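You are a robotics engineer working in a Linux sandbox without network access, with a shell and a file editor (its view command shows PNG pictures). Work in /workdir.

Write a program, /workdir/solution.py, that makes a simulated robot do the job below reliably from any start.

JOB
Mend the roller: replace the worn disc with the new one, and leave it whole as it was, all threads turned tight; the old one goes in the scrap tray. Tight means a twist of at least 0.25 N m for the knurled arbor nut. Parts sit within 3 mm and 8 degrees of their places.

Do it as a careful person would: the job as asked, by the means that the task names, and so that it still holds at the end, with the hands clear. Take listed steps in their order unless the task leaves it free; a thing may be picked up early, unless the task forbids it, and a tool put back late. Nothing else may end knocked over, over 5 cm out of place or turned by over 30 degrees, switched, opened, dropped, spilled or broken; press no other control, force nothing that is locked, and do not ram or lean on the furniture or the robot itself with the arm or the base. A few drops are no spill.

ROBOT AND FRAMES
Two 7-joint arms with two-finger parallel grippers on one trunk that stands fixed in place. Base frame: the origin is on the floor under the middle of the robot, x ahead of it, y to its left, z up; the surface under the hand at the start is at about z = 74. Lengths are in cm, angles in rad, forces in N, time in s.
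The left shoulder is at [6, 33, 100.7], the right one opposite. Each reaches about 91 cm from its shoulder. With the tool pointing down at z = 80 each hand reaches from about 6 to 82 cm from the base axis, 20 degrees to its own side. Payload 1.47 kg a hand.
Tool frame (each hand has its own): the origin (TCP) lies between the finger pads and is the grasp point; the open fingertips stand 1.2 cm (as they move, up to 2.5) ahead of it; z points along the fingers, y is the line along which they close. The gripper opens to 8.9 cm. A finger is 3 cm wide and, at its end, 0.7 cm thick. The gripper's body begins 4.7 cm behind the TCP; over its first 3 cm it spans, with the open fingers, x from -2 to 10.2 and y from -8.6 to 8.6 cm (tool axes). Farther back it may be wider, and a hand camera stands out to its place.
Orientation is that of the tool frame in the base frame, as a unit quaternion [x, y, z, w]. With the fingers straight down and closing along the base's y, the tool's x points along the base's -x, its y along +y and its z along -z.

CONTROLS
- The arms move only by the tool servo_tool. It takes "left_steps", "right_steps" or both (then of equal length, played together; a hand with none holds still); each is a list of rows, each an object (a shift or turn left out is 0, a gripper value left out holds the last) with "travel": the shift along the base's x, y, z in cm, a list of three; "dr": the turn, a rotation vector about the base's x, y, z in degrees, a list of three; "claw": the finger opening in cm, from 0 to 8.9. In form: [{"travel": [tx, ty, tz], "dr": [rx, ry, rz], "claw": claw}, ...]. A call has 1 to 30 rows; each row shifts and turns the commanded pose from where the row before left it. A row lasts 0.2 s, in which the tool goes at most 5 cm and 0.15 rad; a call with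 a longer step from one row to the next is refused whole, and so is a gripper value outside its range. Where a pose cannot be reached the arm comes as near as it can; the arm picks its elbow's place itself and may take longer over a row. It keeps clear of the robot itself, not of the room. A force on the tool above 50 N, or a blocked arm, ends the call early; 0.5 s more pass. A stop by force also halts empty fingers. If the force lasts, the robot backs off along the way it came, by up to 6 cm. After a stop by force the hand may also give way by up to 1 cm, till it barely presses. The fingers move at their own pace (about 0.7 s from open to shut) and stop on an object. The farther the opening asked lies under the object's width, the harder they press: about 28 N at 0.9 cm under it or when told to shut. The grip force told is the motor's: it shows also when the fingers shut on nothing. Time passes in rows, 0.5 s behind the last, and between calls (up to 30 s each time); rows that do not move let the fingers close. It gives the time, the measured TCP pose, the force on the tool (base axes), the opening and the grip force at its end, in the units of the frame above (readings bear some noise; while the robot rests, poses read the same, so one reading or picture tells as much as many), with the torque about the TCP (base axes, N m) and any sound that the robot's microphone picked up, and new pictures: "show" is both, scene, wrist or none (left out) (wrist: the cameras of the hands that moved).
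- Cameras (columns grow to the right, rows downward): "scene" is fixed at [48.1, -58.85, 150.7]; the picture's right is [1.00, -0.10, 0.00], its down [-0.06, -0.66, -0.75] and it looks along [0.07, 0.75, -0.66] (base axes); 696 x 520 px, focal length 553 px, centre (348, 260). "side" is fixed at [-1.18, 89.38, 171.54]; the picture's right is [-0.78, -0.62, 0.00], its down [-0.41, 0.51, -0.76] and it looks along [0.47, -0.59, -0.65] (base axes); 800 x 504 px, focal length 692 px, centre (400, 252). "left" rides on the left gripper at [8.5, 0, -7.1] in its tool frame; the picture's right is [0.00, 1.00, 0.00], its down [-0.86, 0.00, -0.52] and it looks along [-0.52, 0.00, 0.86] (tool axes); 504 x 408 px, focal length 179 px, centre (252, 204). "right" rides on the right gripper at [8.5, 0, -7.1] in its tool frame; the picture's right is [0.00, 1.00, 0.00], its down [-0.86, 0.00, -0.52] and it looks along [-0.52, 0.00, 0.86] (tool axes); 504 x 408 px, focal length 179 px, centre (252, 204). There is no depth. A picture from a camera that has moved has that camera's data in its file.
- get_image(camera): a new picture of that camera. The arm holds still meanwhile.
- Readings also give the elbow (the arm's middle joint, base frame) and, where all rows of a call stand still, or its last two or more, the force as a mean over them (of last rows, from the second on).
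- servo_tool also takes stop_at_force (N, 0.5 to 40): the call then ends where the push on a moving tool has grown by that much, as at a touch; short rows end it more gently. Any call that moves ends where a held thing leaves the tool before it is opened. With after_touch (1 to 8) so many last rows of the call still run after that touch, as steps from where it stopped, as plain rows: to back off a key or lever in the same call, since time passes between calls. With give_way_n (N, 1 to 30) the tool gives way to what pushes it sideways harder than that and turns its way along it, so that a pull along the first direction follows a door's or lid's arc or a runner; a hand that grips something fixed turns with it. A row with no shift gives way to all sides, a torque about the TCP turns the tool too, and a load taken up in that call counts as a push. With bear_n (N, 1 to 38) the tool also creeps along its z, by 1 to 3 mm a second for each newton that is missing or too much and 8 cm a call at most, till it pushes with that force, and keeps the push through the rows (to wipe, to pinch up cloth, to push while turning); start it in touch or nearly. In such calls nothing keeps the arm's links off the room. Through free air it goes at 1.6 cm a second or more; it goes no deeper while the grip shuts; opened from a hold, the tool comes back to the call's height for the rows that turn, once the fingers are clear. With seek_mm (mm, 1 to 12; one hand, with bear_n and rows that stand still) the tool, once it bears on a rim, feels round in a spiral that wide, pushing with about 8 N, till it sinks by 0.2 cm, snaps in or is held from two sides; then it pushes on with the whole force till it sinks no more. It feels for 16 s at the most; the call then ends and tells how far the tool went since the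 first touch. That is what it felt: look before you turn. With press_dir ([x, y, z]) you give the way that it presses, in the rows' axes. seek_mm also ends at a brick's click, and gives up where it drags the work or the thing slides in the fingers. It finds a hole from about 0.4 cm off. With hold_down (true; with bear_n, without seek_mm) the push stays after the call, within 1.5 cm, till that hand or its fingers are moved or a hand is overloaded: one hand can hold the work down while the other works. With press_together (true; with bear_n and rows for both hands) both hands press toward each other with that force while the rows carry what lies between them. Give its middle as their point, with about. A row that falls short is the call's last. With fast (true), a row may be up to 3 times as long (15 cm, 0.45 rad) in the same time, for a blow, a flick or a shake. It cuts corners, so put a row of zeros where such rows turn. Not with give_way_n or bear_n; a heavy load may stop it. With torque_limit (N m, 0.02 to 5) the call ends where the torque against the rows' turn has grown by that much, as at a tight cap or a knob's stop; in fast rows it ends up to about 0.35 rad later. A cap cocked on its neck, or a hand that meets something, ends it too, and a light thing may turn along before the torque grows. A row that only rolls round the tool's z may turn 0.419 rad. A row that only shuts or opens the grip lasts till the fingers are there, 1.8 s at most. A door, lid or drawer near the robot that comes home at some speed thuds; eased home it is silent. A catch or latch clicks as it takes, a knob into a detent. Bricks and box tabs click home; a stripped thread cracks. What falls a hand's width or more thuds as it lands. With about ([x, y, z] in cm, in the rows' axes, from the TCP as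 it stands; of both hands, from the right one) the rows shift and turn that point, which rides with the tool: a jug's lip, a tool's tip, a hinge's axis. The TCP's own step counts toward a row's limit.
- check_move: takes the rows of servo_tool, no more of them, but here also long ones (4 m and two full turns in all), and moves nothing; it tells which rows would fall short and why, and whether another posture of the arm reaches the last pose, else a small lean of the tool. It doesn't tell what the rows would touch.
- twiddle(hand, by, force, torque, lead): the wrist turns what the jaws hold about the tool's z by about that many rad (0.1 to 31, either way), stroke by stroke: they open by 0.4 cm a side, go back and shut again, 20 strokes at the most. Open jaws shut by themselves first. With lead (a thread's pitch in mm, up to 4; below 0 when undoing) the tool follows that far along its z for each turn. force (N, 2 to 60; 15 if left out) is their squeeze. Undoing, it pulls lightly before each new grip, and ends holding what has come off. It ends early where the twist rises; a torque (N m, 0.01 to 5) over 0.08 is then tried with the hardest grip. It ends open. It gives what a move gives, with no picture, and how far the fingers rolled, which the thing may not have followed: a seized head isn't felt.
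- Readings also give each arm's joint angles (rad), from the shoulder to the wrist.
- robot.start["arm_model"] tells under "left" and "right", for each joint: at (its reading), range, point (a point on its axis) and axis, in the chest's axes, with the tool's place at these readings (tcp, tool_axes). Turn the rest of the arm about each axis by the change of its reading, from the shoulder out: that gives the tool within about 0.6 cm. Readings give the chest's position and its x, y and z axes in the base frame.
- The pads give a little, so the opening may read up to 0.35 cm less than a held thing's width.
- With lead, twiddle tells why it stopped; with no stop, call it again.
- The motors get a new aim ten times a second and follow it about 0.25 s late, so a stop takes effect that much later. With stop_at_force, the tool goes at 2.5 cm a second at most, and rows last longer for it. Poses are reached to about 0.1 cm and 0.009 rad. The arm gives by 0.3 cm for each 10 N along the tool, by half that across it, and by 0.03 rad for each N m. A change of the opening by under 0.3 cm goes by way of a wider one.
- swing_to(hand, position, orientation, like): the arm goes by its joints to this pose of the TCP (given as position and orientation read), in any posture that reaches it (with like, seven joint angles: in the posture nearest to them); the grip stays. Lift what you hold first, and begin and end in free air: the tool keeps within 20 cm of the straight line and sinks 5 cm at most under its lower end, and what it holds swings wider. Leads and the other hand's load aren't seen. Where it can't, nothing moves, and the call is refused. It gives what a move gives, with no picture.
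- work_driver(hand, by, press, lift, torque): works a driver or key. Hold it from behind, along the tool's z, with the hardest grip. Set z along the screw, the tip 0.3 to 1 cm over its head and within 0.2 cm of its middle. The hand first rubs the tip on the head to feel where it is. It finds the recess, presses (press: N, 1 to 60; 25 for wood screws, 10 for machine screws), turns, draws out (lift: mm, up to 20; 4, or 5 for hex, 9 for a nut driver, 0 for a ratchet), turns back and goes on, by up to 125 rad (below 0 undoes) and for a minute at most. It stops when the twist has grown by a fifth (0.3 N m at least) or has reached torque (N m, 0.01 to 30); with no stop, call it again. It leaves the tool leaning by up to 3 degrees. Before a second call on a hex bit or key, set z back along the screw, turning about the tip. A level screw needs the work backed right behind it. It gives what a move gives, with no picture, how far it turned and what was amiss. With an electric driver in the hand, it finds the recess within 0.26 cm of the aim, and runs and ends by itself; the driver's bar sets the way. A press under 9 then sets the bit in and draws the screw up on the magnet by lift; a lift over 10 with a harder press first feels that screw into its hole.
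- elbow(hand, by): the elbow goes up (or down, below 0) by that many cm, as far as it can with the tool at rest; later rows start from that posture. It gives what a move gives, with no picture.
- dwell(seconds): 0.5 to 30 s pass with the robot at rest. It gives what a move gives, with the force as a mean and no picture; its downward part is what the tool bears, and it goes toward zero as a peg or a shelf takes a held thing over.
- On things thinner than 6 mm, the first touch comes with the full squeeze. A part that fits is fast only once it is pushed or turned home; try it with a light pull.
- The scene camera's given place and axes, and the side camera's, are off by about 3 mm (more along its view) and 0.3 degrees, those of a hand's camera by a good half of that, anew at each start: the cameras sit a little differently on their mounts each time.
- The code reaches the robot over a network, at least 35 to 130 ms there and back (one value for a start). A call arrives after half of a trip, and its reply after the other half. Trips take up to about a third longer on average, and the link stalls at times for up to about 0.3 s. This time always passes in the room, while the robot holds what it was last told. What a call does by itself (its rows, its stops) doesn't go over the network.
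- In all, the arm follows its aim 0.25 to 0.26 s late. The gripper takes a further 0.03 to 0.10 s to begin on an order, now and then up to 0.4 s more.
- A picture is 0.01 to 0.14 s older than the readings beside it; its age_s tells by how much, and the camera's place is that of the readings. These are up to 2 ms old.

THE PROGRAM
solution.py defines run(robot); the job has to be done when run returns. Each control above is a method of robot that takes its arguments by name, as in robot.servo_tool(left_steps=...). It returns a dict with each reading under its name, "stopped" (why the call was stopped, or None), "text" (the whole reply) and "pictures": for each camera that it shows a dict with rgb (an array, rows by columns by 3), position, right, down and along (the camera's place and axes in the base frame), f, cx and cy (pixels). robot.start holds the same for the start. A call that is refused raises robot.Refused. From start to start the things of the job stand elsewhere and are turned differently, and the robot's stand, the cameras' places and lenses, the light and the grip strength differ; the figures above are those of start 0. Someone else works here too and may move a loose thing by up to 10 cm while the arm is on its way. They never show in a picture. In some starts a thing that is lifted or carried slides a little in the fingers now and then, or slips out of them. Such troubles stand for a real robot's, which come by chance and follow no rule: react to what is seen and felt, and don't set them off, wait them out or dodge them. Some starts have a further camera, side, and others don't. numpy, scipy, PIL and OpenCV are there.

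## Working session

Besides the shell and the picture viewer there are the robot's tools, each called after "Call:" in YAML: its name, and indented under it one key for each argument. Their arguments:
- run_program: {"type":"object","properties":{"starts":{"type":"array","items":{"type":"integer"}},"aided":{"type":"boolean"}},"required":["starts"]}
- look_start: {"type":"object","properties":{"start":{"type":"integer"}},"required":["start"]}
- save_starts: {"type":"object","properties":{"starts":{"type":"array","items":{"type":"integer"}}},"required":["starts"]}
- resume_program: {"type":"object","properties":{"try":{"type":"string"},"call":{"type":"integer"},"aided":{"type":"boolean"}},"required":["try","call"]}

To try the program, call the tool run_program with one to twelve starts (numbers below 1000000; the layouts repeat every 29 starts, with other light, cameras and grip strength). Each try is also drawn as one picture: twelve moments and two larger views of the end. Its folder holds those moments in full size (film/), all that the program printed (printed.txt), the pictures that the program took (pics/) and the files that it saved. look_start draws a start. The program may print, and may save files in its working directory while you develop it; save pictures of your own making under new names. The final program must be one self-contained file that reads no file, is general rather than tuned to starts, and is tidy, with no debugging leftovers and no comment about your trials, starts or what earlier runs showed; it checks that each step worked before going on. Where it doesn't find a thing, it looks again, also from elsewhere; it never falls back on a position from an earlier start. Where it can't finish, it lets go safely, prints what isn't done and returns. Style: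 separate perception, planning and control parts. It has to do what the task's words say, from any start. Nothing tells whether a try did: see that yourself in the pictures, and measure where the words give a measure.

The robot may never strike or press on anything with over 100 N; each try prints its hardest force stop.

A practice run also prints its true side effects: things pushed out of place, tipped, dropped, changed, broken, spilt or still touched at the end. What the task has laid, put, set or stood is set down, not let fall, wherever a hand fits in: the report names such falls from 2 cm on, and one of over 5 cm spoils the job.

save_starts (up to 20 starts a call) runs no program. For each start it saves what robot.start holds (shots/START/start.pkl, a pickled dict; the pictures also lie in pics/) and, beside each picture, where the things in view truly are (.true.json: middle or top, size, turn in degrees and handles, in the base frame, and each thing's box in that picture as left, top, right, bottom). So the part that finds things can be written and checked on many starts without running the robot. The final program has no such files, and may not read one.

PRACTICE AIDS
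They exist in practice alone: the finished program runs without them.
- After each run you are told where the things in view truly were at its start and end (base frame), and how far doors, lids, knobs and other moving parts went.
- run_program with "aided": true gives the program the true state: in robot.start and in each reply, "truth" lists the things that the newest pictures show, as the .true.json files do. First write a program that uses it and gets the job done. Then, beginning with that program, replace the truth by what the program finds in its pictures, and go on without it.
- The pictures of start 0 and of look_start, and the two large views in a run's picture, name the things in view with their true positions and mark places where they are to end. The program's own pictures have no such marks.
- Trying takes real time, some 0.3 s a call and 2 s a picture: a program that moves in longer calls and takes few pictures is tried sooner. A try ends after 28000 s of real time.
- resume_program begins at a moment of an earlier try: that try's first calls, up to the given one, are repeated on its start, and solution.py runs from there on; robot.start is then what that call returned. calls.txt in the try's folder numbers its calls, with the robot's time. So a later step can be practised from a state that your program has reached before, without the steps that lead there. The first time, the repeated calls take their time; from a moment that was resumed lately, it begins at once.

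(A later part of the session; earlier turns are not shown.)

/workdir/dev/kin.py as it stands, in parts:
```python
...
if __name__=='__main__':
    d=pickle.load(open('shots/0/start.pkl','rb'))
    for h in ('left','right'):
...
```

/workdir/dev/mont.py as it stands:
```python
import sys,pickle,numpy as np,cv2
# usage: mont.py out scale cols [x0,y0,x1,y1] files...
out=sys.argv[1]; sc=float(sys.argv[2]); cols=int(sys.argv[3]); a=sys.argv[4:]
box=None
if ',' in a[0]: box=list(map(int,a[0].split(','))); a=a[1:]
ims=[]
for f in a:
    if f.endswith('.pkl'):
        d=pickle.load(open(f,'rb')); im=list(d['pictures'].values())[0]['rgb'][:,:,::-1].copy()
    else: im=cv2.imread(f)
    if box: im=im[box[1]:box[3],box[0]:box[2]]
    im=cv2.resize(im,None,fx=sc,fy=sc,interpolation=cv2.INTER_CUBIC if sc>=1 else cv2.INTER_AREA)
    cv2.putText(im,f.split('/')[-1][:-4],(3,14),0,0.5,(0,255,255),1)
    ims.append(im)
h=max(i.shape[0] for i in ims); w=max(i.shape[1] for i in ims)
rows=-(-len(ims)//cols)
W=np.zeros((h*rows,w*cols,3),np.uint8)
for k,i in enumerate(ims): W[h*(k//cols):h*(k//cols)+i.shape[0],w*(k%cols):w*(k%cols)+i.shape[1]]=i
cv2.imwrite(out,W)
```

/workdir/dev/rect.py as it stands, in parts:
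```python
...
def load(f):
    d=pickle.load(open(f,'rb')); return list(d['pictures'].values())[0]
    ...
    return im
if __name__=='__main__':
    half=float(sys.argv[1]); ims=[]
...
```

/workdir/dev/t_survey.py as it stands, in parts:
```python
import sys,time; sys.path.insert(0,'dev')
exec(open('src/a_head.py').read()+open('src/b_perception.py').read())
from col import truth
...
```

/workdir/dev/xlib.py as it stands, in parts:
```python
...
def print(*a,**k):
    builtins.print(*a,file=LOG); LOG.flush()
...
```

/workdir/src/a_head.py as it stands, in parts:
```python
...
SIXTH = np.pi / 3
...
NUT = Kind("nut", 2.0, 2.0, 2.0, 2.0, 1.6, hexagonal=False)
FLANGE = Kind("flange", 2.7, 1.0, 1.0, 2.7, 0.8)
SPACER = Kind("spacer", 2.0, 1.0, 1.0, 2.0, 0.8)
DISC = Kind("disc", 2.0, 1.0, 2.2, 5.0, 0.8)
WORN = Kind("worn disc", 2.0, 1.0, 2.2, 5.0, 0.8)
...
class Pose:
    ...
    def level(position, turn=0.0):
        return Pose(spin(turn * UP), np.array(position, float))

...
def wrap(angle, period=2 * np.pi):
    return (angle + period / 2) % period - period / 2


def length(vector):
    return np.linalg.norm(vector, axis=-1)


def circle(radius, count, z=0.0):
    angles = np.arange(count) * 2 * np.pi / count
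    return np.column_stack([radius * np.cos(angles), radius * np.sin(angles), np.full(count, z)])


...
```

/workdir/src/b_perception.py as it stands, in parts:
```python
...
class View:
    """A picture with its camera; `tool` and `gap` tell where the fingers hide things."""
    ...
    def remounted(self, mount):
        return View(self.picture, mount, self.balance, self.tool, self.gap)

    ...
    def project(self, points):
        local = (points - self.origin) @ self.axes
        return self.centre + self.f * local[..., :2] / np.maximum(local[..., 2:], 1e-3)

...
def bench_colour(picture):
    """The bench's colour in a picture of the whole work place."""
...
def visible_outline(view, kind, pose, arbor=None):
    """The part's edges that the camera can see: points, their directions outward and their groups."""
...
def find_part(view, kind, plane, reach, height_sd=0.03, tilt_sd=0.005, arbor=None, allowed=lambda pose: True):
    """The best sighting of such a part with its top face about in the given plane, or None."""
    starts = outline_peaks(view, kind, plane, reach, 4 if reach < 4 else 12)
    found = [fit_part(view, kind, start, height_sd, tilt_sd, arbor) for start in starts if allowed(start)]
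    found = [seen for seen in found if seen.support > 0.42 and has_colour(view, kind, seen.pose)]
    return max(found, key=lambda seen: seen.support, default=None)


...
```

```bash
cd /workdir; python3 -c "
import pickle,numpy as np,glob
d=pickle.load(open('runs/010_start0/disc_above.pkl','rb'))
for k,v in d.items():
    if k=='pictures':
        for c,p in v.items(): print(c,{a:(b if a!='rgb' else b.shape) for a,b in p.items()})
    else: print(k,v)
for f in sorted(glob.glob('runs/*/*.pkl')):
    d=pickle.load(open(f,'rb')); print(f,'truth' in d, np.round(d['pose'][0],2) if 'pose' in d else None, d.get('gap'), list(d['pictures']))
" | cut -c1-1500; cat runs/010_start0/log.txt | cut -c1-260 | head -80
```

```text
stopped None
text taken
taken 
truth [{'name': 'disc', 'centre': [61.5, 13.0, 79.3], 'size': [10.0, 10.0, 2.2], 'yaw': -90.0, 'tilt': 0, 'foot_top_z': [78.2, 80.4]}, {'name': 'disc', 'centre': [61.5, 13.0, 82.5], 'size': [10.0, 10.0, 2.2], 'yaw': -90.0, 'tilt': 0, 'foot_top_z': [81.4, 83.6]}, {'name': 'spacer', 'centre': [61.5, 13.0, 84.1], 'size': [4.0, 4.0, 1.0], 'yaw': -90.0, 'tilt': 0, 'foot_top_z': [83.6, 84.6]}, {'name': 'disc', 'centre': [61.5, 13.0, 85.7], 'size': [10.0, 10.0, 2.2], 'yaw': 152.0, 'tilt': 0, 'foot_top_z': [84.6, 86.8]}, {'name': 'spacer', 'centre': [61.5, 13.0, 87.3], 'size': [4.0, 4.0, 1.0], 'yaw': -90.0, 'tilt': 0, 'foot_top_z': [86.8, 87.8]}, {'name': 'disc', 'centre': [38.0, 27.1, 75.1], 'size': [10.0, 10.0, 2.2], 'yaw': -86.0, 'tilt': 0, 'foot_top_z': [74.0, 76.2]}, {'name': 'roller flange', 'centre': [45.0, 17.0, 74.5], 'size': [5.4, 5.4, 1.0], 'yaw': -90.0, 'tilt': 0, 'foot_top_z': [74.0, 75.0]}, {'name': 'knurled arbor nut', 'centre': [45.0, 8.1, 75.0], 'size': [4.0, 3.8, 2.0], 'yaw': 8.0, 'tilt': 0, 'foot_top_z': [74.0, 76.0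]}, {'name': 'worn disc', 'centre': [57.7, -12.0, 75.5], 'size': [10.0, 10.0, 2.2], 'yaw': -110.0, 'tilt': 0, 'foot_top_z': [74.4, 76.6]}, {'name': 'scrap', 'top': [57.7, -12.0, 74.4], 'size': [15.2, 15.2], 'yaw': -86.0}, {'name': 'scrap tray', 'centre': [57.7, -12.0, 75.7], 'size': [16.0, 16.0, 3.5], 'yaw': -86.0, 'tilt': 0, 'foot_top_z': [74.0, 77.5]}, {'name': 'leaflet', 'centre': [90.8, 28.3, 87.3], 'size': [42.0, 19.3, 26.5], 'yaw': -82.0, 'tilt': 0
left {'position': array([ 69.46,  10.16, 105.05]), 'right': array([-0.3383, -0.941 ,  0.001 ]), 'down': array([-0.8057,  0.2902,  0.5165]), 'along': array([-0.4864,  0.174 , -0.8563]), 'f': 179.1, 'cx': 252.0, 'cy': 204.0, 'age_s': 0.026, 'rgb': (408, 504, 3)}
pose (array([61.47, 13.09, 97.97]), array([ 0.98509359, -0.17201634,  0.        ,  0.0010001 ]))
gap 0.0
runs/004_start0/a0.pkl True [61.51 13.04 97.97] 8.87 ['left']
runs/004_start0/a1.pkl True [61.52 12.95 97.96] 8.87 ['left']
runs/004_start0/a2.pkl True [50.69 36.2  82.  ] 8.87 ['left']
runs/004_start0/a3.pkl True [55.74 36.28 81.97] 8.87 ['left']
runs/004_start0/a4.pkl True [50.79 36.3  82.07] 3.96 ['left']
runs/004_start0/a5.pkl True [50.79 36.31 82.07] 0.01 ['left']
runs/005_start0/b0.pkl True [61.49 13.04 93.81] 5.21 ['left']
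runs/005_start0/b1.pkl True [61.51 13.04 95.45] 4.0 ['left']
runs/005_start0/b2.pkl True [61.49 13.02 98.5 ] 4.0 ['left']
runs/006_start0/bare0.pkl True [58.67  7.09 82.63] 1.26 ['left']
runs/006_start0/bare1.pkl True [59.31  6.84 85.14] 0.81 ['left']
runs/006_start0/bare2.pkl True [59.57  6.74 85.14] 0.81 ['left']
runs/006_start0/disc_above.pkl True [61.35 13.1  98.96] 4.97 ['left']
runs/006_start0/disc_grip.pkl True [61.5  12.99 91.7 ] 4.01 ['left']
runs/006_start0/disc_lift.pkl True [61.47 12.94 99.04] 4.01 ['left']
runs/006_start0/disc_pre.pkl True [61.49 12.99 91.67] 4.97 ['left']
runs/006_start0/disc_table.pkl True [37.98 26.99 82.9 ] 5.17 ['left']
runs/006_start0/flange_above.pkl True [61.58 12.88 98.9 ] 6.38 ['left']
runs/006_start0/flange_grip.pkl True [61.52 12.96 92.33] 5.39 ['left']
runs/006_start0/flange_lift.pkl True [61.52 12.93 98.89] 5.39 ['left']
runs/006_start0/flange_pre.pkl True [61.5  12.93 92.3 ] 6.38 ['left']
runs/006_start0/flange_table.pkl True [44.9  16.89 81.47] 6.56 ['left']
runs/006_start0/nut_table.pkl True [44.97  7.95 81.83] 7.21 ['left']
runs/006_start0/over.pkl True [45.04 19.92 99.84] 0.81 ['left']
runs/006_start0/over_scene.pkl True [45.04 19.92 99.84] 0.81 ['scene']
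runs/006_start0/spacer_above.pkl True [61.46 12.98 99.05] 5.04 ['left']
runs/006_start0/spacer_grip.pkl True [61.48 13.   89.41] 3.99 ['left']
runs/006_start0/spacer_lift.pkl True [61.5  13.02 99.02] 3.99 ['left']
runs/006_start0/spacer_pre.pkl True [61.49 12.99 89.43] 5.04 ['left']
runs/006_start0/spacer_table.pkl True [51.93 23.92 81.63] 5.19 ['left']
runs/006_start0/worn_above.pkl True [61.52 13.06 99.05] 5.03 ['left']
runs/006_start0/worn_grip.pkl True [61.42 13.01 88.48] 3.98 ['left']
runs/006_start0/worn_lift.pkl True [61.47 12.97 99.11] 3.98 ['left']
runs/006_start0/worn_pre.pkl True [61.42 13.   88.46] 5.03 ['left']
runs/006_start0/worn_table.pkl True [57.5  -3.99 79.22] 1.16 ['left']
runs/007_start23/c0.pkl True [65.8  14.58 98.92] 8.9 ['left']
runs/007_start23/c1.pkl True [71.5  13.   96.93] 8.9 ['left']
runs/007_start23/c2.pkl True [71.42 13.11 95.94] 8.9 ['scene']
runs/008_start0/bare0.pkl True [61.54 13.13 99.05] 5.12 ['left']
runs/008_start0/bare1.pkl True [56.5  14.99 98.98] 5.12 ['left']
runs/008_start0/disc_above.pkl True [61.4  13.05 98.92] 5.0 ['left']
runs/008_start0/disc_grip.pkl True [61.46 12.99 91.66] 3.96 ['left']
runs/008_start0/disc_lift.pkl True [61.37 13.02 98.97] 3.96 ['left']
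runs/008_start0/disc_table.pkl True [38.01 27.06 81.96] 5.11 ['left']
runs/008_start0/flange_above.pkl True [61.61 12.96 99.07] 6.39 ['left']
runs/008_start0/flange_grip.pkl True [61.48 12.97 92.49] 5.35 ['left']
runs/008_start0/flange_lift.pkl True [61.47 12.9  99.05] 5.35 ['left']
runs/008_start0/flange_table.pkl True [44.95 17.04 80.47] 6.52 ['left']
runs/008_start0/n0.pkl True [61.52 13.   93.95] 5.77 ['left']
runs/008_start0/n1.pkl True [61.5  13.01 94.09] 3.94 ['left']
runs/008_start0/n2.pkl True [61.48 13.02 94.26] 3.99 ['left']
runs/008_start0/n3.pkl True [61.48 13.01 94.37] 3.92 ['left']
runs/008_start0/n4.pkl True [61.53 12.95 94.52] 3.81 ['left']
runs/008_start0/n5.pkl True [61.53 12.97 94.68] 3.91 ['left']
runs/008_start0/n6.pkl True [61.51 12.97 94.75] 4.01 ['left']
runs/008_start0/n7.pkl True [61.49 13.   94.89] 3.97 ['left']
runs/008_start0/n8.pkl True [61.5  13.05 95.  ] 3.8 ['left']
runs/008_start0/new_above.pkl True [61.36 12.92 97.99] 0.0 ['left']
runs/008_start0/new_grip.pkl True [50.87 36.22 78.63] 0.0 ['left']
runs/008_start0/nut_lift.pkl True [61.49 13.11 98.99] 3.8 ['left']
runs/008_start0/nut_table.pkl True [44.99  8.1  80.89] 4.96 ['left']
runs/008_start0/over.pkl True [44.97 20.   99.92] 5.12 ['left']
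runs/008_start0/over_scene.pkl True [44.97 20.   99.92] 5.12 ['scene']
runs/008_start0/spacer_above.pkl True [61.47 13.   98.91] 4.97 ['left']
runs/008_start0/spacer_grip.pkl True [61.45 12.97 89.36] 3.97 ['left']
runs/008_start0/spacer_lift.pkl True [61.45 12.96 98.98] 3.97 ['left']
runs/008_start0/spacer_table.pkl True [51.94 24.06 80.6 ] 5.16 ['left']
runs/008_start0/worn_above.pkl True [61.4  12.99 98.97] 4.99 ['left']
runs/008_start0/worn_grip.pkl True [61.49 13.   88.53] 3.97 ['left']
runs/008_start0/worn_lift.pkl True [61.46 13.1  99.09] 3.97 ['left']
runs/008_start0/worn_table.pkl True [ 57.69 -12.04  82.34] 5.12 ['left']
runs/009_start0/disc_above.pkl True [61.49 12.99 97.85] 3.98 ['left']
runs/009_start0/disc_grip.pkl True [37.9  27.01 77.8 ] 3.98 ['left']
runs/009_start0/disc_look.pkl True [37.99 26.97 82.81] 5.15 ['left']
runs/009_start0/disc_look2.pkl True [37.89 27.   79.87] 5.15 ['left']
runs/009_start0/discseat.pkl True [61.49 12.99 91.43] 3.98 ['left']
runs/009_start0/i.pkl True [61.5  12.97 95.33] 0.01 ['left']
runs/009_start0/knurled arbor nut_above.pkl True [61.46 13.02 98.14] 4.02 ['left']
runs/009_start0/knurled arbor nut_grip.pkl True [45.05  8.15 76.94] 4.02 ['left']
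runs/009_start0/knurled arbor nut_look.pkl True [45.04  8.1  83.18] 5.22 ['left']
runs/009_start0/knurled arbor nut_look2.pkl True [45.    8.15 80.1 ] 5.22 ['left']
runs/009_start0/nutseat.pkl True [61.46 13.02 94.97] 4.02 ['left']
runs/009_start0/roller flange_above.pkl True [61.4  13.02 97.9 ] 5.38 ['left']
runs/009_start0/roller flange_grip.pkl True [44.99 17.05 76.46] 5.38 ['left']
runs/009_start0/roller flange_look.pkl True [44.99 17.   83.01] 6.6 ['left']
runs/009_start0/roller flange_look2.pkl True [44.92 16.99 80.08] 6.6 ['left']
runs/009_start0/roller flangeseat.pkl True [61.41 13.02 92.21] 5.38 ['left']
runs/009_start0/seat.pkl True [61.51 12.98 95.33] 0.01 ['left']
runs/009_start0/spacer_above.pkl True [61.53 12.97 97.9 ] 3.98 ['left']
runs/009_start0/spacer_grip.pkl True [52.07 23.92 76.62] 3.98 ['left']
runs/009_start0/spacer_look.pkl True [52.05 24.08 83.04] 5.26 ['left']
runs/009_start0/spacer_look2.pkl True [52.12 23.88 80.07] 5.26 ['left']
runs/009_start0/spacerseat.pkl True [61.5  13.01 88.99] 3.98 ['left']
runs/010_start0/disc_above.pkl True [61.47 13.09 97.97] 0.0 ['left']
runs/010_start0/disc_grip.pkl True [37.97 27.02 77.82] 3.99 ['left']
runs/010_start0/disc_look.pkl True [38.07 26.99 82.92] 5.16 ['left']
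runs/010_start0/disc_look2.pkl True [38.01 27.06 79.95] 5.16 ['left']
runs/010_start0/discseat.pkl True [61.45 13.06 95.35] 0.0 ['left']
runs/010_start0/i0.1_0_0.pkl True [61.53 12.99 93.21] 3.97 ['left']
runs/010_start0/i0.2_0_0.pkl True [61.63 12.96 93.67] 3.97 ['left']
runs/010_start0/i0_0.1_0.pkl True [61.52 13.   93.15] 3.97 ['left']
runs/010_start0/i0_0.2_0.pkl True [61.58 13.01 93.56] 3.97 ['left']
runs/010_start0/i0_0_0.pkl True [61.46 13.04 93.25] 3.97 ['left']
runs/010_start0/i0_0_10.pkl True [61.46 13.01 94.95] 3.97 ['left']
runs/010_start0/i0_0_3.pkl True [61.5  12.99 93.69] 3.97 ['left']
runs/010_start0/i0_0_6.pkl True [61.48 13.04 94.92] 3.97 ['left']
runs/010_start0/knurled arbor nut_above.pkl True [61.33 13.02 97.97] 3.97 ['left']
runs/010_start0/knurled arbor nut_grip.pkl True [45.01  8.09 76.89] 3.98 ['left']
runs/010_start0/knurled arbor nut_look.pkl True [45.05  8.02 83.13] 5.24 ['left']
runs/010_start0/knurled arbor nut_look2.pkl True [45.    8.07 80.06] 5.24 ['left']
runs/010_start0/nutseat.pkl True [61.48 13.01 94.98] 3.97 ['left']
runs/010_start0/roller flange_above.pkl True [61.59 12.95 97.85] 5.37 ['left']
runs/010_start0/roller flange_grip.pkl True [44.99 16.98 76.4 ] 5.37 ['left']
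runs/010_start0/roller flange_look.pkl True [45.04 16.91 83.04] 6.59 ['left']
runs/010_start0/roller flange_look2.pkl True [45.03 16.93 80.01] 6.59 ['left']
runs/010_start0/roller flangeseat.pkl True [61.54 12.98 92.76] 5.37 ['left']
runs/010_start0/seat.pkl True [61.46 13.06 88.96] 3.97 ['left']
runs/010_start0/spacer_above.pkl True [61.64 13.15 98.05] 3.95 ['left']
runs/010_start0/spacer_grip.pkl True [52.18 23.96 76.63] 3.95 ['left']
runs/010_start0/spacer_look.pkl True [52.09 24.08 82.96] 5.24 ['left']
runs/010_start0/spacer_look2.pkl True [52.1  23.96 79.99] 5.24 ['left']
runs/010_start0/spacerseat.pkl True [61.6  13.01 89.39] 3.95 ['left']
runs/010_start0/tw0.pkl True [61.5  13.   94.49] 6.01 ['left']
runs/010_start0/tw1.pkl True [61.53 13.01 94.11] 6.01 ['left']
runs/010_start0/tw2.pkl True [61.49 13.02 94.05] 5.97 ['left']
go t 241.5 p [50.71, 36.38, 99.29] e [  0.65   0.98 160.3 ] F [-0.8, -0.6, 0.6] T [-0.03, 0.0, 0.01] gap 5.1 gf 0.0 stop 
go t 243.3 p [50.8, 36.18, 83.11] e [  0.65   0.98 160.3 ] F [0.5, -0.7, 1.3] T [0.0, 0.0, 0.02] gap 5.1 gf 0.1 stop 
   truth disc [50.7, 36.3, 75.1] 177.0 0
go t 244.9 p [50.67, 36.31, 80.0] e [-3.5000e-01 -1.7000e-01 -1.7289e+02] F [0.6, -0.7, -0.7] T [-0.01, 0.03, -0.01] gap 5.1 gf 0.1 stop 
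   truth disc [45.7, 39.7, 75.1] 170.0 0
go t 246.2 p [45.67, 39.62, 80.03] e [   0.18   -0.18 -180.  ] F [-0.3, -0.7, 0.6] T [0.05, -0.01, 0.0] gap 5.1 gf 0.0 stop 
go t 248.5 p [45.69, 39.72, 77.9] e [   0.     -0.18 -179.89] F [-0.1, -0.5, -0.1] T [-0.02, 0.01, -0.02] gap 5.1 gf 0.1 stop 
claw t 250.0 p [45.68, 39.72, 77.92] e [   0.     -0.18 -179.89] F [-0.6, 0.3, 0.5] T [-0.04, 0.04, -0.02] gap 3.97 gf 27.8 stop 
   truth disc [45.7, 39.7, 75.1] 170.0 0
go t 252.1 p [45.65, 39.67, 98.0] e [  -0.18   -0.18 -179.89] F [-0.8, 0.2, -1.4] T [0.02, -0.01, -0.01] gap 3.97 gf 27.4 stop 
go t 254.9 p [61.52, 13.02, 98.0] e [ -0.16   0.16 159.72] F [0.0, 1.0, -2.2] T [-0.04, 0.02, -0.01] gap 3.97 gf 27.4 stop 
   truth disc [61.6, 12.9, 95.3] 149.0 0
go t 256.7 p [61.52, 12.97, 95.69] e [ -0.16   0.32 159.72] F [-0.1, 0.6, -2.0] T [0.03, 0.0, 0.0] gap 3.97 gf 27.4 stop 
ins 0 0 0 t 262.5 p [61.49, 13.0, 93.08] e [  0.32   0.16 159.83] F [-2.8, 2.2, -1.3] T [0.06, 0.09, 0.0] gap 3.97 gf 27.3 stop 
   truth disc [61.5, 13.0, 90.2] 149.0 1
go t 264.5 p [61.48, 12.98, 95.63] e [ -0.16   0.32 159.72] F [-0.6, 0.7, -2.3] T [-0.02, 0.04, 0.0] gap 3.97 gf 27.0 stop 
go t 265.3 p [61.63, 12.97, 95.68] e [ -0.16   0.32 159.83] F [0.3, -0.3, -1.7] T [-0.03, 0.02, 0.04] gap 3.97 gf 28.1 stop 
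ins 0.1 0 0 t 270.9 p [61.53, 12.99, 93.21] e [  0.32  -0.   159.96] F [-2.6, 0.3, 1.1] T [0.05, 0.09, 0.04] gap 3.97 gf 27.2 stop 
   truth disc [61.5, 13.0, 90.4] 150.0 4
go t 272.6 p [61.62, 12.99, 95.6] e [ -0.     0.16 159.83] F [0.2, -0.2, -2.1] T [0.01, 0.01, -0.03] gap 3.97 gf 27.9 stop 
go t 273.5 p [61.5, 13.11, 95.59] e [  0.16   0.16 159.83] F [0.1, 0.3, -1.9] T [0.0, -0.03, 0.04] gap 3.97 gf 27.5 stop 
ins 0 0.1 0 t 279.1 p [61.52, 13.0, 93.15] e [ -0.     0.16 159.83] F [-1.1, -0.4, -0.8] T [0.05, 0.01, 0.03] gap 3.97 gf 27.5 stop 
   truth disc [61.5, 13.0, 90.3] 150.0 4
go t 280.8 p [61.53, 13.04, 95.65] e [ -0.     0.16 159.83] F [-0.3, -0.3, -1.7] T [0.02, -0.01, -0.04] gap 3.97 gf 27.1 stop 
go t 281.6 p [61.73, 12.92, 95.67] e [ -0.     0.16 159.83] F [0.7, 0.4, -1.0] T [0.01, 0.02, 0.04] gap 3.97 gf 27.2 stop 
ins 0.2 0 0 t 287.1 p [61.63, 12.96, 93.67] e [  0.32  -0.   159.96] F [-3.2, 0.6, -0.9] T [0.02, 0.06, 0.03] gap 3.97 gf 28.0 stop stopped in row 24 (left hand): the force on the tool changed by as much as was asked; the 
   truth disc [61.6, 13.0, 90.9] 150.0 7
go t 288.9 p [61.74, 13.03, 95.7] e [ -0.     0.16 159.85] F [-0.1, -0.4, -2.1] T [0.03, -0.01, 0.02] gap 3.97 gf 27.8 stop 
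go t 289.7 p [61.56, 13.23, 95.64] e [ -0.     0.16 159.85] F [0.0, 0.3, -2.1] T [0.0, -0.01, 0.02] gap 3.97 gf 27.5 stop 
ins 0 0.2 0 t 295.7 p [61.58, 13.01, 93.56] e [ -0.49   0.65 159.85] F [0.9, -2.0, -0.9] T [-0.05, -0.1, 0.01] gap 3.97 gf 27.5 stop stopped in row 25 (left hand): the force on the tool changed by as much as was asked; the 
   truth disc [61.6, 13.0, 90.8] 150.0 6
go t 297.4 p [61.46, 13.4, 95.65] e [ -0.49  -0.   159.96] F [0.8, -1.1, -2.3] T [0.02, -0.01, 0.0] gap 3.97 gf 27.0 stop 
go t 298.3 p [61.46, 13.21, 95.66] e [  0.49  -0.66 162.86] F [1.0, -0.6, -1.7] T [0.0, 0.01, 0.0] gap 3.97 gf 27.7 stop 
ins 0 0 3 t 303.9 p [61.5, 12.99, 93.69] e [-3.3000e-01 -1.6000e-01  1.6262e+02] F [0.5, -2.8, 5.3] T [-0.12, -0.09, -0.08] gap 3.97 gf 27.2 stop 
   truth disc [61.5, 13.0, 90.8] 153.0 3
go t 305.6 p [61.49, 13.18, 95.69] e [  0.49  -0.66 162.86] F [-0.3, -0.6, -2.2] T [0.01, 0.01, -0.02] gap 3.97 gf 27.2 stop 
go t 306.4 p [61.51, 13.17, 95.64] e [  0.33  -0.67 165.86] F [0.3, -0.3, -2.6] T [0.01, -0.01, 0.0] gap 3.97 gf 27.2 stop 
ins 0 0 6 t 309.9 p [61.48, 13.04, 94.92] e [  0.17   0.33 165.75] F [-0.1, -2.2, -0.8] T [-0.07, -0.01, 0.02] gap 3.97 gf 27.5 stop stopped in row 14 (left hand): the force on the tool changed by as much as was asked; the 
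   truth disc [61.5, 13.0, 91.6] 157.0 1
go t 311.1 p [61.48, 13.2, 95.69] e [  0.17  -0.84 166.22] F [-0.5, 0.0, -2.2] T [-0.04, 0.02, -0.01] gap 3.97 gf 27.3 stop 
go t 311.9 p [61.47, 13.19, 95.6] e [ 1.7000e-01 -6.8000e-01  1.7036e+02] F [-0.2, 0.3, -1.9] T [0.04, -0.01, -0.01] gap 3.97 gf 27.5 stop 
ins 0 0 10 t 315.2 p [61.46, 13.01, 94.95] e [ -0.    -0.51 170.13] F [-0.1, -2.4, -0.3] T [-0.12, 0.03, -0.03] gap 3.97 gf 27.9 stop stopped in row 13 (left hand): the force on the tool changed by as much as was asked; the 
   truth disc [61.5, 13.0, 91.7] 162.0 1
go t 316.5 p [61.55, 13.21, 95.58] e [ 1.7000e-01 -6.8000e-01  1.7036e+02] F [-0.2, -0.2, -2.1] T [-0.02, -0.01, 0.01] gap 3.97 gf 28.1 stop 
go t 317.5 p [61.56, 13.17, 95.59] e [ -0.    -0.65 160.41] F [0.1, 0.0, -2.2] T [0.0, 0.01, 0.01] gap 3.97 gf 27.6 stop 
ins 0 0 0 t 323.1 p [61.46, 13.04, 93.25] e [-0.000e+00 -1.600e-01  1.603e+02] F [-0.6, -3.4, -1.6] T [-0.12, 0.03, 0.01] gap 3.97 gf 27.8 stop 
   truth disc [61.5, 13.0, 90.0] 152.0 1
go t 324.9 p [61.52, 13.25, 95.63] e [ -0.    -0.65 160.41] F [0.0, -0.5, -2.1] T [-0.03, 0.01, -0.02] gap 3.97 gf 27.6 stop 
seat t 331.5 p [61.46, 13.06, 88.96] e [-1.6000e-01 -0.0000e+00  1.6019e+02] F [-1.2, -2.1, -0.5] T [-0.06, -0.02, 0.02] gap 3.97 gf 28.0 stop stopped in row 30 (left hand): the force on the tool changed by as much as was asked; the 
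   truth disc [61.5, 13.0, 85.7] 152.0 0
claw t 332.6 p [61.55, 13.17, 88.98] e [-1.6000e-01 -6.5000e-01  1.6019e+02] F [0.1, 0.0, -0.4] T [0.02, 0.01, 0.01] gap 5.01 gf 0.1 stop 
go t 334.2 p [61.58, 13.06, 98.08] e [ -0.    -0.65 160.19] F [0.4, 0.1, 0.3] T [0.01, 0.01, -0.01] gap 5.02 gf 0.1 stop 
go t 335.8 p [52.09, 24.11, 97.99] e [ -0.    -0.49 160.19] F [0.5, -0.2, -0.6] T [-0.03, -0.02, 0.02] gap 5.0 gf 0.1 stop 
go t 337.6 p [52.09, 24.08, 82.96] e [  0.49  -0.49 160.3 ] F [-0.2, -0.8, 0.7] T [0.01, 0.0, 0.04] gap 5.24 gf 0.0 stop 
   truth spacer [52.1, 23.9, 74.5] -90.0 0
go t 338.8 p [52.1, 23.96, 79.99] e [  0.33  -0.49 160.3 ] F [0.1, 0.2, -0.4] T [0.0, 0.04, 0.02] gap 5.24 gf 0.1 stop 
   truth spacer [52.1, 23.9, 74.5] -90.0 0
go t 339.7 p [52.09, 23.97, 80.01] e [  0.33  -0.65 160.3 ] F [0.7, 0.5, -0.7] T [0.0, 0.0, -0.03] gap 5.24 gf 0.2 stop 
go t 342.7 p [52.17, 23.95, 76.6] e [  0.33  -0.49 160.3 ] F [-0.4, -1.0, -0.4] T [-0.01, -0.01, 0.0] gap 5.24 gf 0.0 stop 
claw t 343.9 p [52.18, 23.96, 76.63] e [  0.33  -0.49 160.3 ] F [0.1, 0.0, -0.8] T [0.0, 0.0, 0.02] gap 3.95 gf 27.5 stop 
   truth spacer [52.1, 24.0, 74.5] -90.0 0
go t 347.1 p [52.25, 23.96, 97.88] e [  0.33  -0.49 160.3 ] F [0.4, 0.1, -0.5] T [-0.01, -0.01, 0.02] gap 3.95 gf 28.2 stop 
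go t 349.4 p [61.64, 13.15, 98.05] e [  0.33  -0.49 160.3 ] F [-0.7, -0.4, -0.5] T [0.0, -0.01, -0.04] gap 3.95 gf 27.8 stop 
   truth spacer [61.6, 13.2, 95.9] -90.0 0
seat t 356.2 p [61.56, 13.01, 92.09] e [ 1.6000e-01 -3.3000e-01  1.6019e+02] F [0.1, -1.4, 1.0] T [-0.05, 0.01, 0.01] gap 3.95 gf 27.5 stop 
seat t 359.8 p [61.6, 13.01, 89.39] e [  0.33  -0.33 160.19] F [-2.8, -2.1, 5.3] T [-0.07, 0.09, -0.03] gap 3.95 gf 27.9 stop 
   truth spacer [61.5, 13.0, 87.3] -90.0 0
claw t 361.8 p [61.59, 13.01, 89.38] e [  0.33  -0.49 160.3 ] F [0.4, 0.3, 0.6] T [-0.01, 0.0, 0.01] gap 4.96 gf 0.0 stop 
go t 363.8 p [61.56, 13.11, 97.86] e [  0.33  -0.49 160.3 ] F [0.4, 0.4, 0.1] T [0.01, 0.0, 0.0] gap 4.96 gf 0.1 stop 
go t 367.1 p [38.21, 27.09, 97.85] e [  0.33  -0.49 160.3 ] F [0.1, 0.0, -0.3] T [-0.02, -0.01, -0.01] gap 4.96 gf 0.0 stop 
go t 368.7 p [38.07, 26.99, 82.92] e [  0.49  -0.49 159.85] F [-0.2, 0.1, 0.0] T [0.01, 0.01, 0.0] gap 5.16 gf 0.1 stop 
   truth disc [37.9, 27.0, 75.1] -89.0 0
go t 369.9 p [38.01, 27.06, 79.95] e [  0.49  -0.49 161.  ] F [0.5, 0.7, -0.8] T [-0.05, -0.03, 0.01] gap 5.16 gf 0.0 stop 
   truth disc [37.9, 27.0, 75.1] -89.0 0
go t 370.8 p [38.01, 27.05, 79.98] e [  0.49  -0.49 161.  ] F [0.5, -0.6, 0.3] T [-0.02, 0.0, 0.03] gap 5.16 gf 0.0 stop 
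go t 373.1 p [37.98, 27.02, 77.81] e [  0.49  -0.49 161.  ] F [-0.5, -0.2, 0.0] T [0.03, 0.0, 0.02] gap 5.16 gf 0.1 stop 
claw t 374.6 p [37.97, 27.02, 77.82] e [  0.49  -0.49 160.89] F [0.3, 0.7, -1.5] T [-0.03, -0.02, 0.02] gap 3.99 gf 27.9 stop 
   truth disc [38.0, 27.0, 75.1] -89.0 0
go t 377.5 p [38.13, 27.07, 97.95] e [  0.49  -0.33 161.  ] F [0.9, -0.7, 0.3] T [0.0, -0.03, 0.02] gap 0.0 gf 20.6 stop stopped in row 7 (left hand): the held thing left the tool; the commanded pose is now the 
      heard: thud
```

```bash
cd /workdir; python3 dev/mont.py /tmp/z.png 1 3 runs/010_start0/disc_look.pkl runs/010_start0/disc_look2.pkl runs/010_start0/disc_grip.pkl runs/010_start0/disc_above.pkl runs/010_start0/spacer_look.pkl runs/010_start0/spacer_above.pkl runs/008_start0/n0.pkl runs/008_start0/flange_above.pkl runs/008_start0/bare0.pkl
```

```text
(no output)
```

View /tmp/z.png

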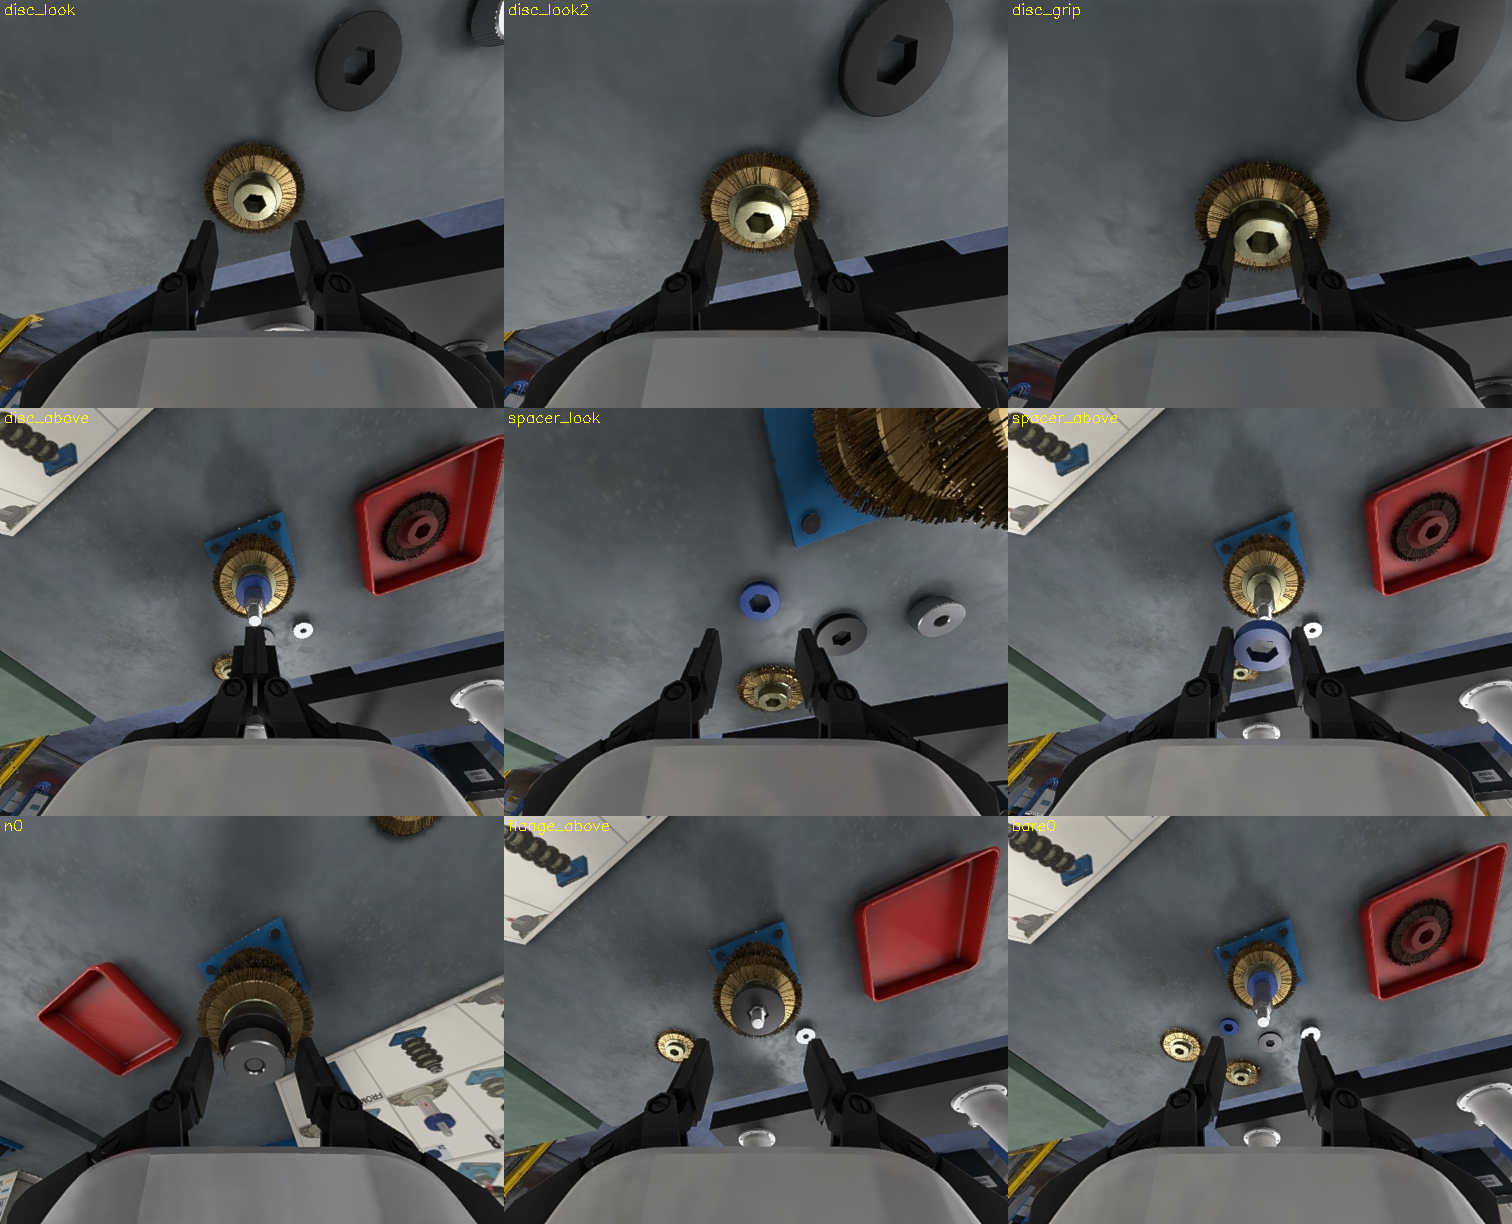

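```bash
cd /workdir; cat > dev/t_fit.py <<'EOF'
import sys,time,glob,pickle
exec(open('src/a_head.py').read()+open('src/b_perception.py').read())
K={'disc':DISC,'spacer':SPACER,'roller flange':FLANGE,'knurled arbor nut':NUT,'worn disc':WORN}
st=pickle.load(open('shots/0/start.pkl','rb')); bal=bench_colour(st['pictures']['left'])
rng=np.random.default_rng(0)
def cases():
    for f in sorted(glob.glob('runs/0{0}/*.pkl'.format('*_start0'))):
        d=pickle.load(open(f,'rb'))
        if 'left' not in d['pictures']: continue
        tool=Pose(Rotation.from_quat(d['pose'][1]).as_matrix(),d['pose'][0])
        arb=[t for t in d['truth'] if t['name'] in K and length(np.array(t['centre'][:2])-[61.5,13])<1]
        top=max([t['foot_top_z'][1] for t in arb],default=0)
        for t in d['truth']:
            if t['name'] not in K: continue
            p=np.array([*t['centre'][:2],t['centre'][2]+K[t['name']].height/2])
            if t in arb and t['foot_top_z'][1]<top: continue
            if length(p[:2]-tool.p[:2])>6: continue
            yield f,d,tool,t,p,(t in arb)
def crop(view,kind,pose,p,arbor,txt):
    c=view.project(p); s=length(view.project(p+[2,0,0])-c)+length(view.project(p+[0,2,0])-c); sc=170/s/1.0*0.9*2/kind.radius*0.9
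    M=np.array([[sc,0,120-sc*c[0]],[0,sc,120-sc*c[1]]])
    im=cv2.warpAffine(view.picture['rgb'][:,:,::-1].copy(),M,(240,240),flags=cv2.INTER_CUBIC)
    if pose is not None:
        pts,_,g=visible_outline(view,kind,pose,arbor)
        for q,gg in zip(view.project(pts)*sc+M[:,2],g): cv2.circle(im,tuple(np.round(q*8).astype(int)),8,[(0,255,0),(0,0,255),(255,255,0)][gg],-1,cv2.LINE_AA,3)
    for i,l in enumerate(txt): cv2.putText(im,l,(2,12+13*i),0,0.42,(0,255,255),1)
    return im
if __name__=='__main__':
    mount=np.zeros(6)
    C=list(cases())
    for it,reach in enumerate((2,1.5)):
        R=[]; ims=[]; t0=time.time()
        for f,d,tool,t,p,on in C:
            kind=K[t['name']]
            v=View(d['pictures']['left'],mount,bal,tool,d['gap'])
            arbor=np.array([61.5,13,93.]) if on and kind is not NUT else None
            s=find_part(v,kind,Pose.level(p+[*rng.uniform(-.5,.5,2),0]),reach,height_sd=0.3 if it==0 else 0.03,arbor=arbor)
            if s: R.append((v,p,v.project(s.pose.p),t['tilt']))
            if it==1:
                nm=f[5:8]+'/'+f.split('/')[-1][:-4][-16:]
                if s:
                    e=s.pose.p-p; da=np.degrees(wrap(s.pose.turn-np.radians(t['yaw']+90),SIXTH))
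                    txt=[nm,'%.2f e %.2f %.2f %.2f a %.1f'%(s.support,*e,da)]
                else: txt=[nm,'none']
                print(t['name'][:8],'d=%.0f'%length(p-v.origin),t['tilt'],*txt)
                ims.append(crop(v,kind,s and s.pose,p,arbor,txt))
        print(len(R),len(C),(time.time()-t0)/len(C))
        mount=optimize.least_squares(lambda m:np.concatenate([v.remounted(m).project(p)-px for v,p,px,tl in R if tl<2]+[m/[.25,.25,.25,.004,.004,.004]*.3]),mount,loss='soft_l1',f_scale=.5).x
        print('mount',np.round(mount,4))
    for k in range(0,len(ims),42):
        g=ims[k:k+42]
        while len(g)%7: g.append(g[0]*0)
        cv2.imwrite('/tmp/f%d.png'%(k//42),np.vstack([np.hstack(g[i:i+7]) for i in range(0,len(g),7)]))
EOF
python3 dev/t_fit.py
```

```text
114 120 0.21297451853752136
mount [-0.1288  0.1047 -0.247  -0.007  -0.0055  0.    ]
knurled  d=15 0 004/a0 0.61 e -0.15 -0.07 0.04 a -15.0
knurled  d=15 0 004/a1 0.65 e -0.04 -0.15 0.03 a 27.2
disc d=16 0 004/a2 0.84 e 0.01 -0.10 0.03 a -0.7
disc d=14 0 004/a3 0.77 e -0.04 -0.11 0.04 a -0.0
disc d=16 0 004/a4 0.81 e 0.01 -0.10 0.01 a -0.4
disc d=16 0 004/a5 0.80 e 0.01 -0.10 0.01 a -0.6
knurled  d=12 0 005/b0 0.63 e -0.05 -0.08 0.03 a -6.0
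knurled  d=12 1 005/b1 0.56 e -0.11 -0.07 0.03 a -19.7
knurled  d=12 1 005/b2 0.49 e -0.09 -0.10 0.01 a -14.5
worn dis d=18 8 006/bare0 0.77 e 0.02 -0.18 -0.00 a -2.6
worn dis d=19 8 006/bare1 0.79 e -0.04 -0.31 0.00 a -2.8
worn dis d=19 8 006/bare2 0.79 e -0.02 -0.28 0.00 a -3.4
disc d=19 0 006/disc_above 0.51 e -0.10 -0.13 0.01 a -3.7
disc d=12 0 006/disc_grip 0.49 e -0.02 -0.06 0.01 a 23.0
disc d=12 0 006/disc_lift 0.82 e -0.05 -0.03 0.05 a -0.8
disc d=12 0 006/disc_pre 0.68 e -0.16 -0.04 0.01 a 0.6
disc d=16 0 006/disc_table 0.81 e 0.02 -0.11 0.02 a -1.0
knurled  d=15 0 006/flange_above 0.71 e -0.09 -0.03 0.05 a -12.1
knurled  d=10 0 006/flange_grip 0.71 e -0.06 -0.04 0.08 a -0.9
knurled  d=11 0 006/flange_lift 0.67 e -0.15 -0.02 0.01 a 2.5
knurled  d=10 0 006/flange_pre 0.69 e -0.08 -0.06 0.09 a 7.1
roller f d=16 0 006/flange_table 0.45 e 1.74 -0.04 -0.01 a 18.8
knurled  d=15 0 006/flange_table 0.74 e -0.03 -0.08 0.04 a 5.3
roller f d=34 0 006/over 0.50 e -0.07 -0.17 -0.00 a 9.9
knurled  d=32 0 006/over 0.88 e 0.04 -0.18 0.00 a -0.6
spacer d=20 0 006/spacer_above 0.65 e -0.11 -0.18 0.01 a -1.0
spacer d=12 0 006/spacer_grip 0.69 e -0.04 -0.05 0.01 a 0.6
spacer d=12 0 006/spacer_lift 0.71 e -0.01 -0.06 0.04 a 0.8
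spacer d=12 0 006/spacer_pre 0.74 e -0.03 -0.05 0.01 a 1.2
spacer d=16 0 006/spacer_table 0.88 e 0.05 -0.09 0.01 a -0.0
worn dis d=21 0 006/worn_above 0.56 e -0.12 -0.21 0.01 a 4.8
worn dis d=12 0 006/worn_grip 0.66 e -0.05 -0.05 0.01 a 0.5
worn dis d=12 0 006/worn_lift 0.70 e -0.03 -0.11 0.01 a 0.1
worn dis d=12 0 006/worn_pre 0.62 e -0.06 -0.04 0.03 a 3.1
spacer d=23 0 008/bare0 none
spacer d=22 0 008/bare1 none
disc d=18 0 008/disc_above none
disc d=12 0 008/disc_grip 0.57 e 0.04 -0.07 0.02 a 1.1
disc d=12 0 008/disc_lift 0.78 e 0.04 -0.03 0.04 a 0.1
disc d=16 0 008/disc_table 0.81 e -0.07 -0.01 0.01 a -0.3
roller f d=18 0 008/flange_above 0.69 e 0.00 -0.03 0.03 a 0.8
roller f d=12 0 008/flange_grip 0.79 e 0.04 -0.08 0.02 a -0.4
roller f d=12 0 008/flange_lift 0.76 e -0.01 -0.04 0.02 a 0.5
roller f d=15 0 008/flange_table 0.84 e -0.04 -0.03 0.01 a -0.4
knurled  d=12 0 008/n0 0.53 e -0.13 0.02 0.00 a -5.5
knurled  d=12 0 008/n1 0.52 e -0.05 -0.06 0.02 a -22.8
knurled  d=12 0 008/n2 0.56 e -0.01 -0.07 0.01 a -8.8
knurled  d=12 0 008/n3 0.57 e -0.05 -0.03 0.02 a 13.2
knurled  d=12 0 008/n4 0.56 e -0.01 -0.06 0.01 a 25.8
knurled  d=12 0 008/n5 0.58 e -0.04 -0.08 0.03 a -4.2
knurled  d=12 0 008/n6 0.57 e -0.06 -0.05 0.02 a 12.8
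knurled  d=12 0 008/n7 0.54 e -0.06 -0.05 0.04 a -24.0
knurled  d=12 0 008/n8 0.54 e -0.05 -0.01 0.03 a -7.8
spacer d=22 0 008/new_above none
disc d=15 0 008/new_grip none
knurled  d=12 0 008/nut_lift 0.78 e -0.01 -0.06 0.07 a 14.7
knurled  d=15 0 008/nut_table 0.84 e -0.04 -0.03 0.03 a 13.6
roller f d=33 0 008/over 0.57 e -0.17 0.04 0.00 a -2.7
spacer d=20 0 008/spacer_above 0.64 e 0.03 -0.08 0.01 a 2.9
spacer d=12 0 008/spacer_grip none
spacer d=12 0 008/spacer_lift 0.79 e -0.02 -0.09 0.04 a 1.0
spacer d=15 0 008/spacer_table 0.86 e -0.07 -0.01 0.01 a -0.4
worn dis d=21 0 008/worn_above 0.52 e 0.02 -0.07 0.01 a 1.0
worn dis d=12 0 008/worn_grip 0.60 e 0.01 -0.05 0.03 a -4.0
worn dis d=12 0 008/worn_lift 0.80 e -0.07 -0.03 0.07 a -0.5
worn dis d=16 0 008/worn_table 0.84 e 0.03 -0.04 0.05 a 0.1
disc d=12 0 009/disc_above 0.77 e -0.07 -0.06 0.06 a 0.0
disc d=12 0 009/disc_grip 0.77 e -0.04 -0.06 0.04 a 0.2
disc d=16 0 009/disc_look 0.86 e 0.02 -0.04 0.01 a 0.1
disc d=14 0 009/disc_look2 0.84 e 0.02 -0.04 0.03 a 0.2
disc d=12 0 009/discseat 0.68 e 0.11 -0.10 0.02 a 29.5
spacer d=20 0 009/i none
knurled  d=12 1 009/ arbor nut_above 0.84 e 0.03 -0.03 0.07 a -0.6
knurled  d=12 0 009/d arbor nut_grip 0.79 e -0.03 -0.04 0.07 a -13.7
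knurled  d=17 0 009/d arbor nut_look 0.86 e 0.03 -0.04 0.02 a 20.2
knurled  d=14 0 009/ arbor nut_look2 0.82 e 0.04 -0.03 0.03 a -3.6
knurled  d=12 0 009/nutseat 0.81 e -0.03 -0.06 0.08 a 15.3
roller f d=12 0 009/ler flange_above 0.77 e -0.03 -0.03 0.02 a 0.4
roller f d=12 0 009/ller flange_grip 0.81 e 0.05 -0.05 0.05 a 0.4
roller f d=18 0 009/ller flange_look 0.77 e 0.03 -0.06 0.01 a 0.3
roller f d=15 0 009/ler flange_look2 0.83 e 0.01 -0.07 0.01 a -0.5
roller f d=12 0 009/oller flangeseat 0.83 e -0.05 -0.05 0.06 a 1.0
spacer d=20 0 009/seat none
spacer d=12 0 009/spacer_above none
spacer d=12 0 009/spacer_grip 0.79 e -0.03 -0.00 0.03 a 0.4
spacer d=17 0 009/spacer_look 0.88 e -0.06 0.02 0.01 a 0.3
spacer d=15 0 009/spacer_look2 0.86 e -0.07 0.01 0.01 a 0.2
spacer d=12 0 009/spacerseat none
spacer d=19 0 010/disc_above 0.55 e 0.04 0.01 0.01 a 3.9
disc d=12 0 010/disc_grip 0.77 e -0.04 -0.04 0.05 a 0.1
disc d=16 0 010/disc_look 0.85 e 0.05 -0.05 0.00 a 0.1
disc d=14 0 010/disc_look2 0.85 e 0.04 -0.05 0.02 a -0.2
spacer d=17 0 010/discseat 0.49 e -0.01 0.00 0.01 a 2.2
disc d=12 4 010/i0.1_0_0 0.81 e 0.17 -0.12 0.03 a -0.4
disc d=12 7 010/i0.2_0_0 0.79 e 0.23 -0.16 0.02 a -1.2
disc d=12 4 010/i0_0.1_0 0.81 e 0.14 -0.06 0.04 a -0.4
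disc d=12 6 010/i0_0.2_0 0.81 e 0.17 -0.09 0.02 a -1.9
disc d=13 1 010/i0_0_0 0.76 e 0.03 -0.04 0.02 a -0.7
disc d=13 1 010/i0_0_10 0.72 e 0.07 -0.06 0.04 a -0.7
disc d=12 3 010/i0_0_3 0.84 e 0.13 -0.08 0.05 a -1.6
disc d=13 1 010/i0_0_6 0.73 e 0.00 -0.01 0.07 a -0.2
knurled  d=12 0 010/ arbor nut_above 0.83 e 0.07 -0.05 0.07 a -23.8
knurled  d=12 0 010/d arbor nut_grip 0.81 e 0.04 -0.10 0.06 a -8.0
knurled  d=17 0 010/d arbor nut_look 0.86 e -0.00 -0.03 0.03 a 24.2
knurled  d=14 0 010/ arbor nut_look2 0.84 e 0.01 -0.05 0.03 a 7.8
knurled  d=12 0 010/nutseat 0.84 e -0.00 -0.06 0.08 a 1.7
roller f d=12 0 010/ler flange_above 0.74 e 0.02 -0.00 0.03 a 0.3
roller f d=12 0 010/ller flange_grip 0.80 e 0.03 -0.09 0.04 a 0.4
roller f d=18 0 010/ller flange_look 0.78 e 0.05 -0.05 0.01 a 0.5
roller f d=15 0 010/ler flange_look2 0.84 e 0.04 -0.06 0.02 a -0.2
roller f d=12 3 010/oller flangeseat 0.75 e -0.00 -0.10 0.06 a -1.5
disc d=13 0 010/seat 0.59 e 0.07 -0.04 0.02 a 5.1
spacer d=12 0 010/spacer_above none
spacer d=12 0 010/spacer_grip 0.78 e -0.03 -0.05 0.05 a 0.7
spacer d=17 0 010/spacer_look 0.88 e -0.04 0.02 0.01 a 0.2
spacer d=15 0 010/spacer_look2 0.86 e -0.04 0.01 0.01 a 0.2
spacer d=12 0 010/spacerseat none
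knurled  d=12 0 010/tw0 0.59 e -0.04 -0.05 0.03 a -3.8
knurled  d=12 0 010/tw1 0.60 e -0.13 -0.02 0.01 a 2.4
knurled  d=12 0 010/tw2 0.73 e 0.04 -0.07 0.05 a 15.2
108 120 0.17592713038126628
mount [-0.1256  0.1176 -0.1845 -0.0065 -0.0054  0.0007]
```

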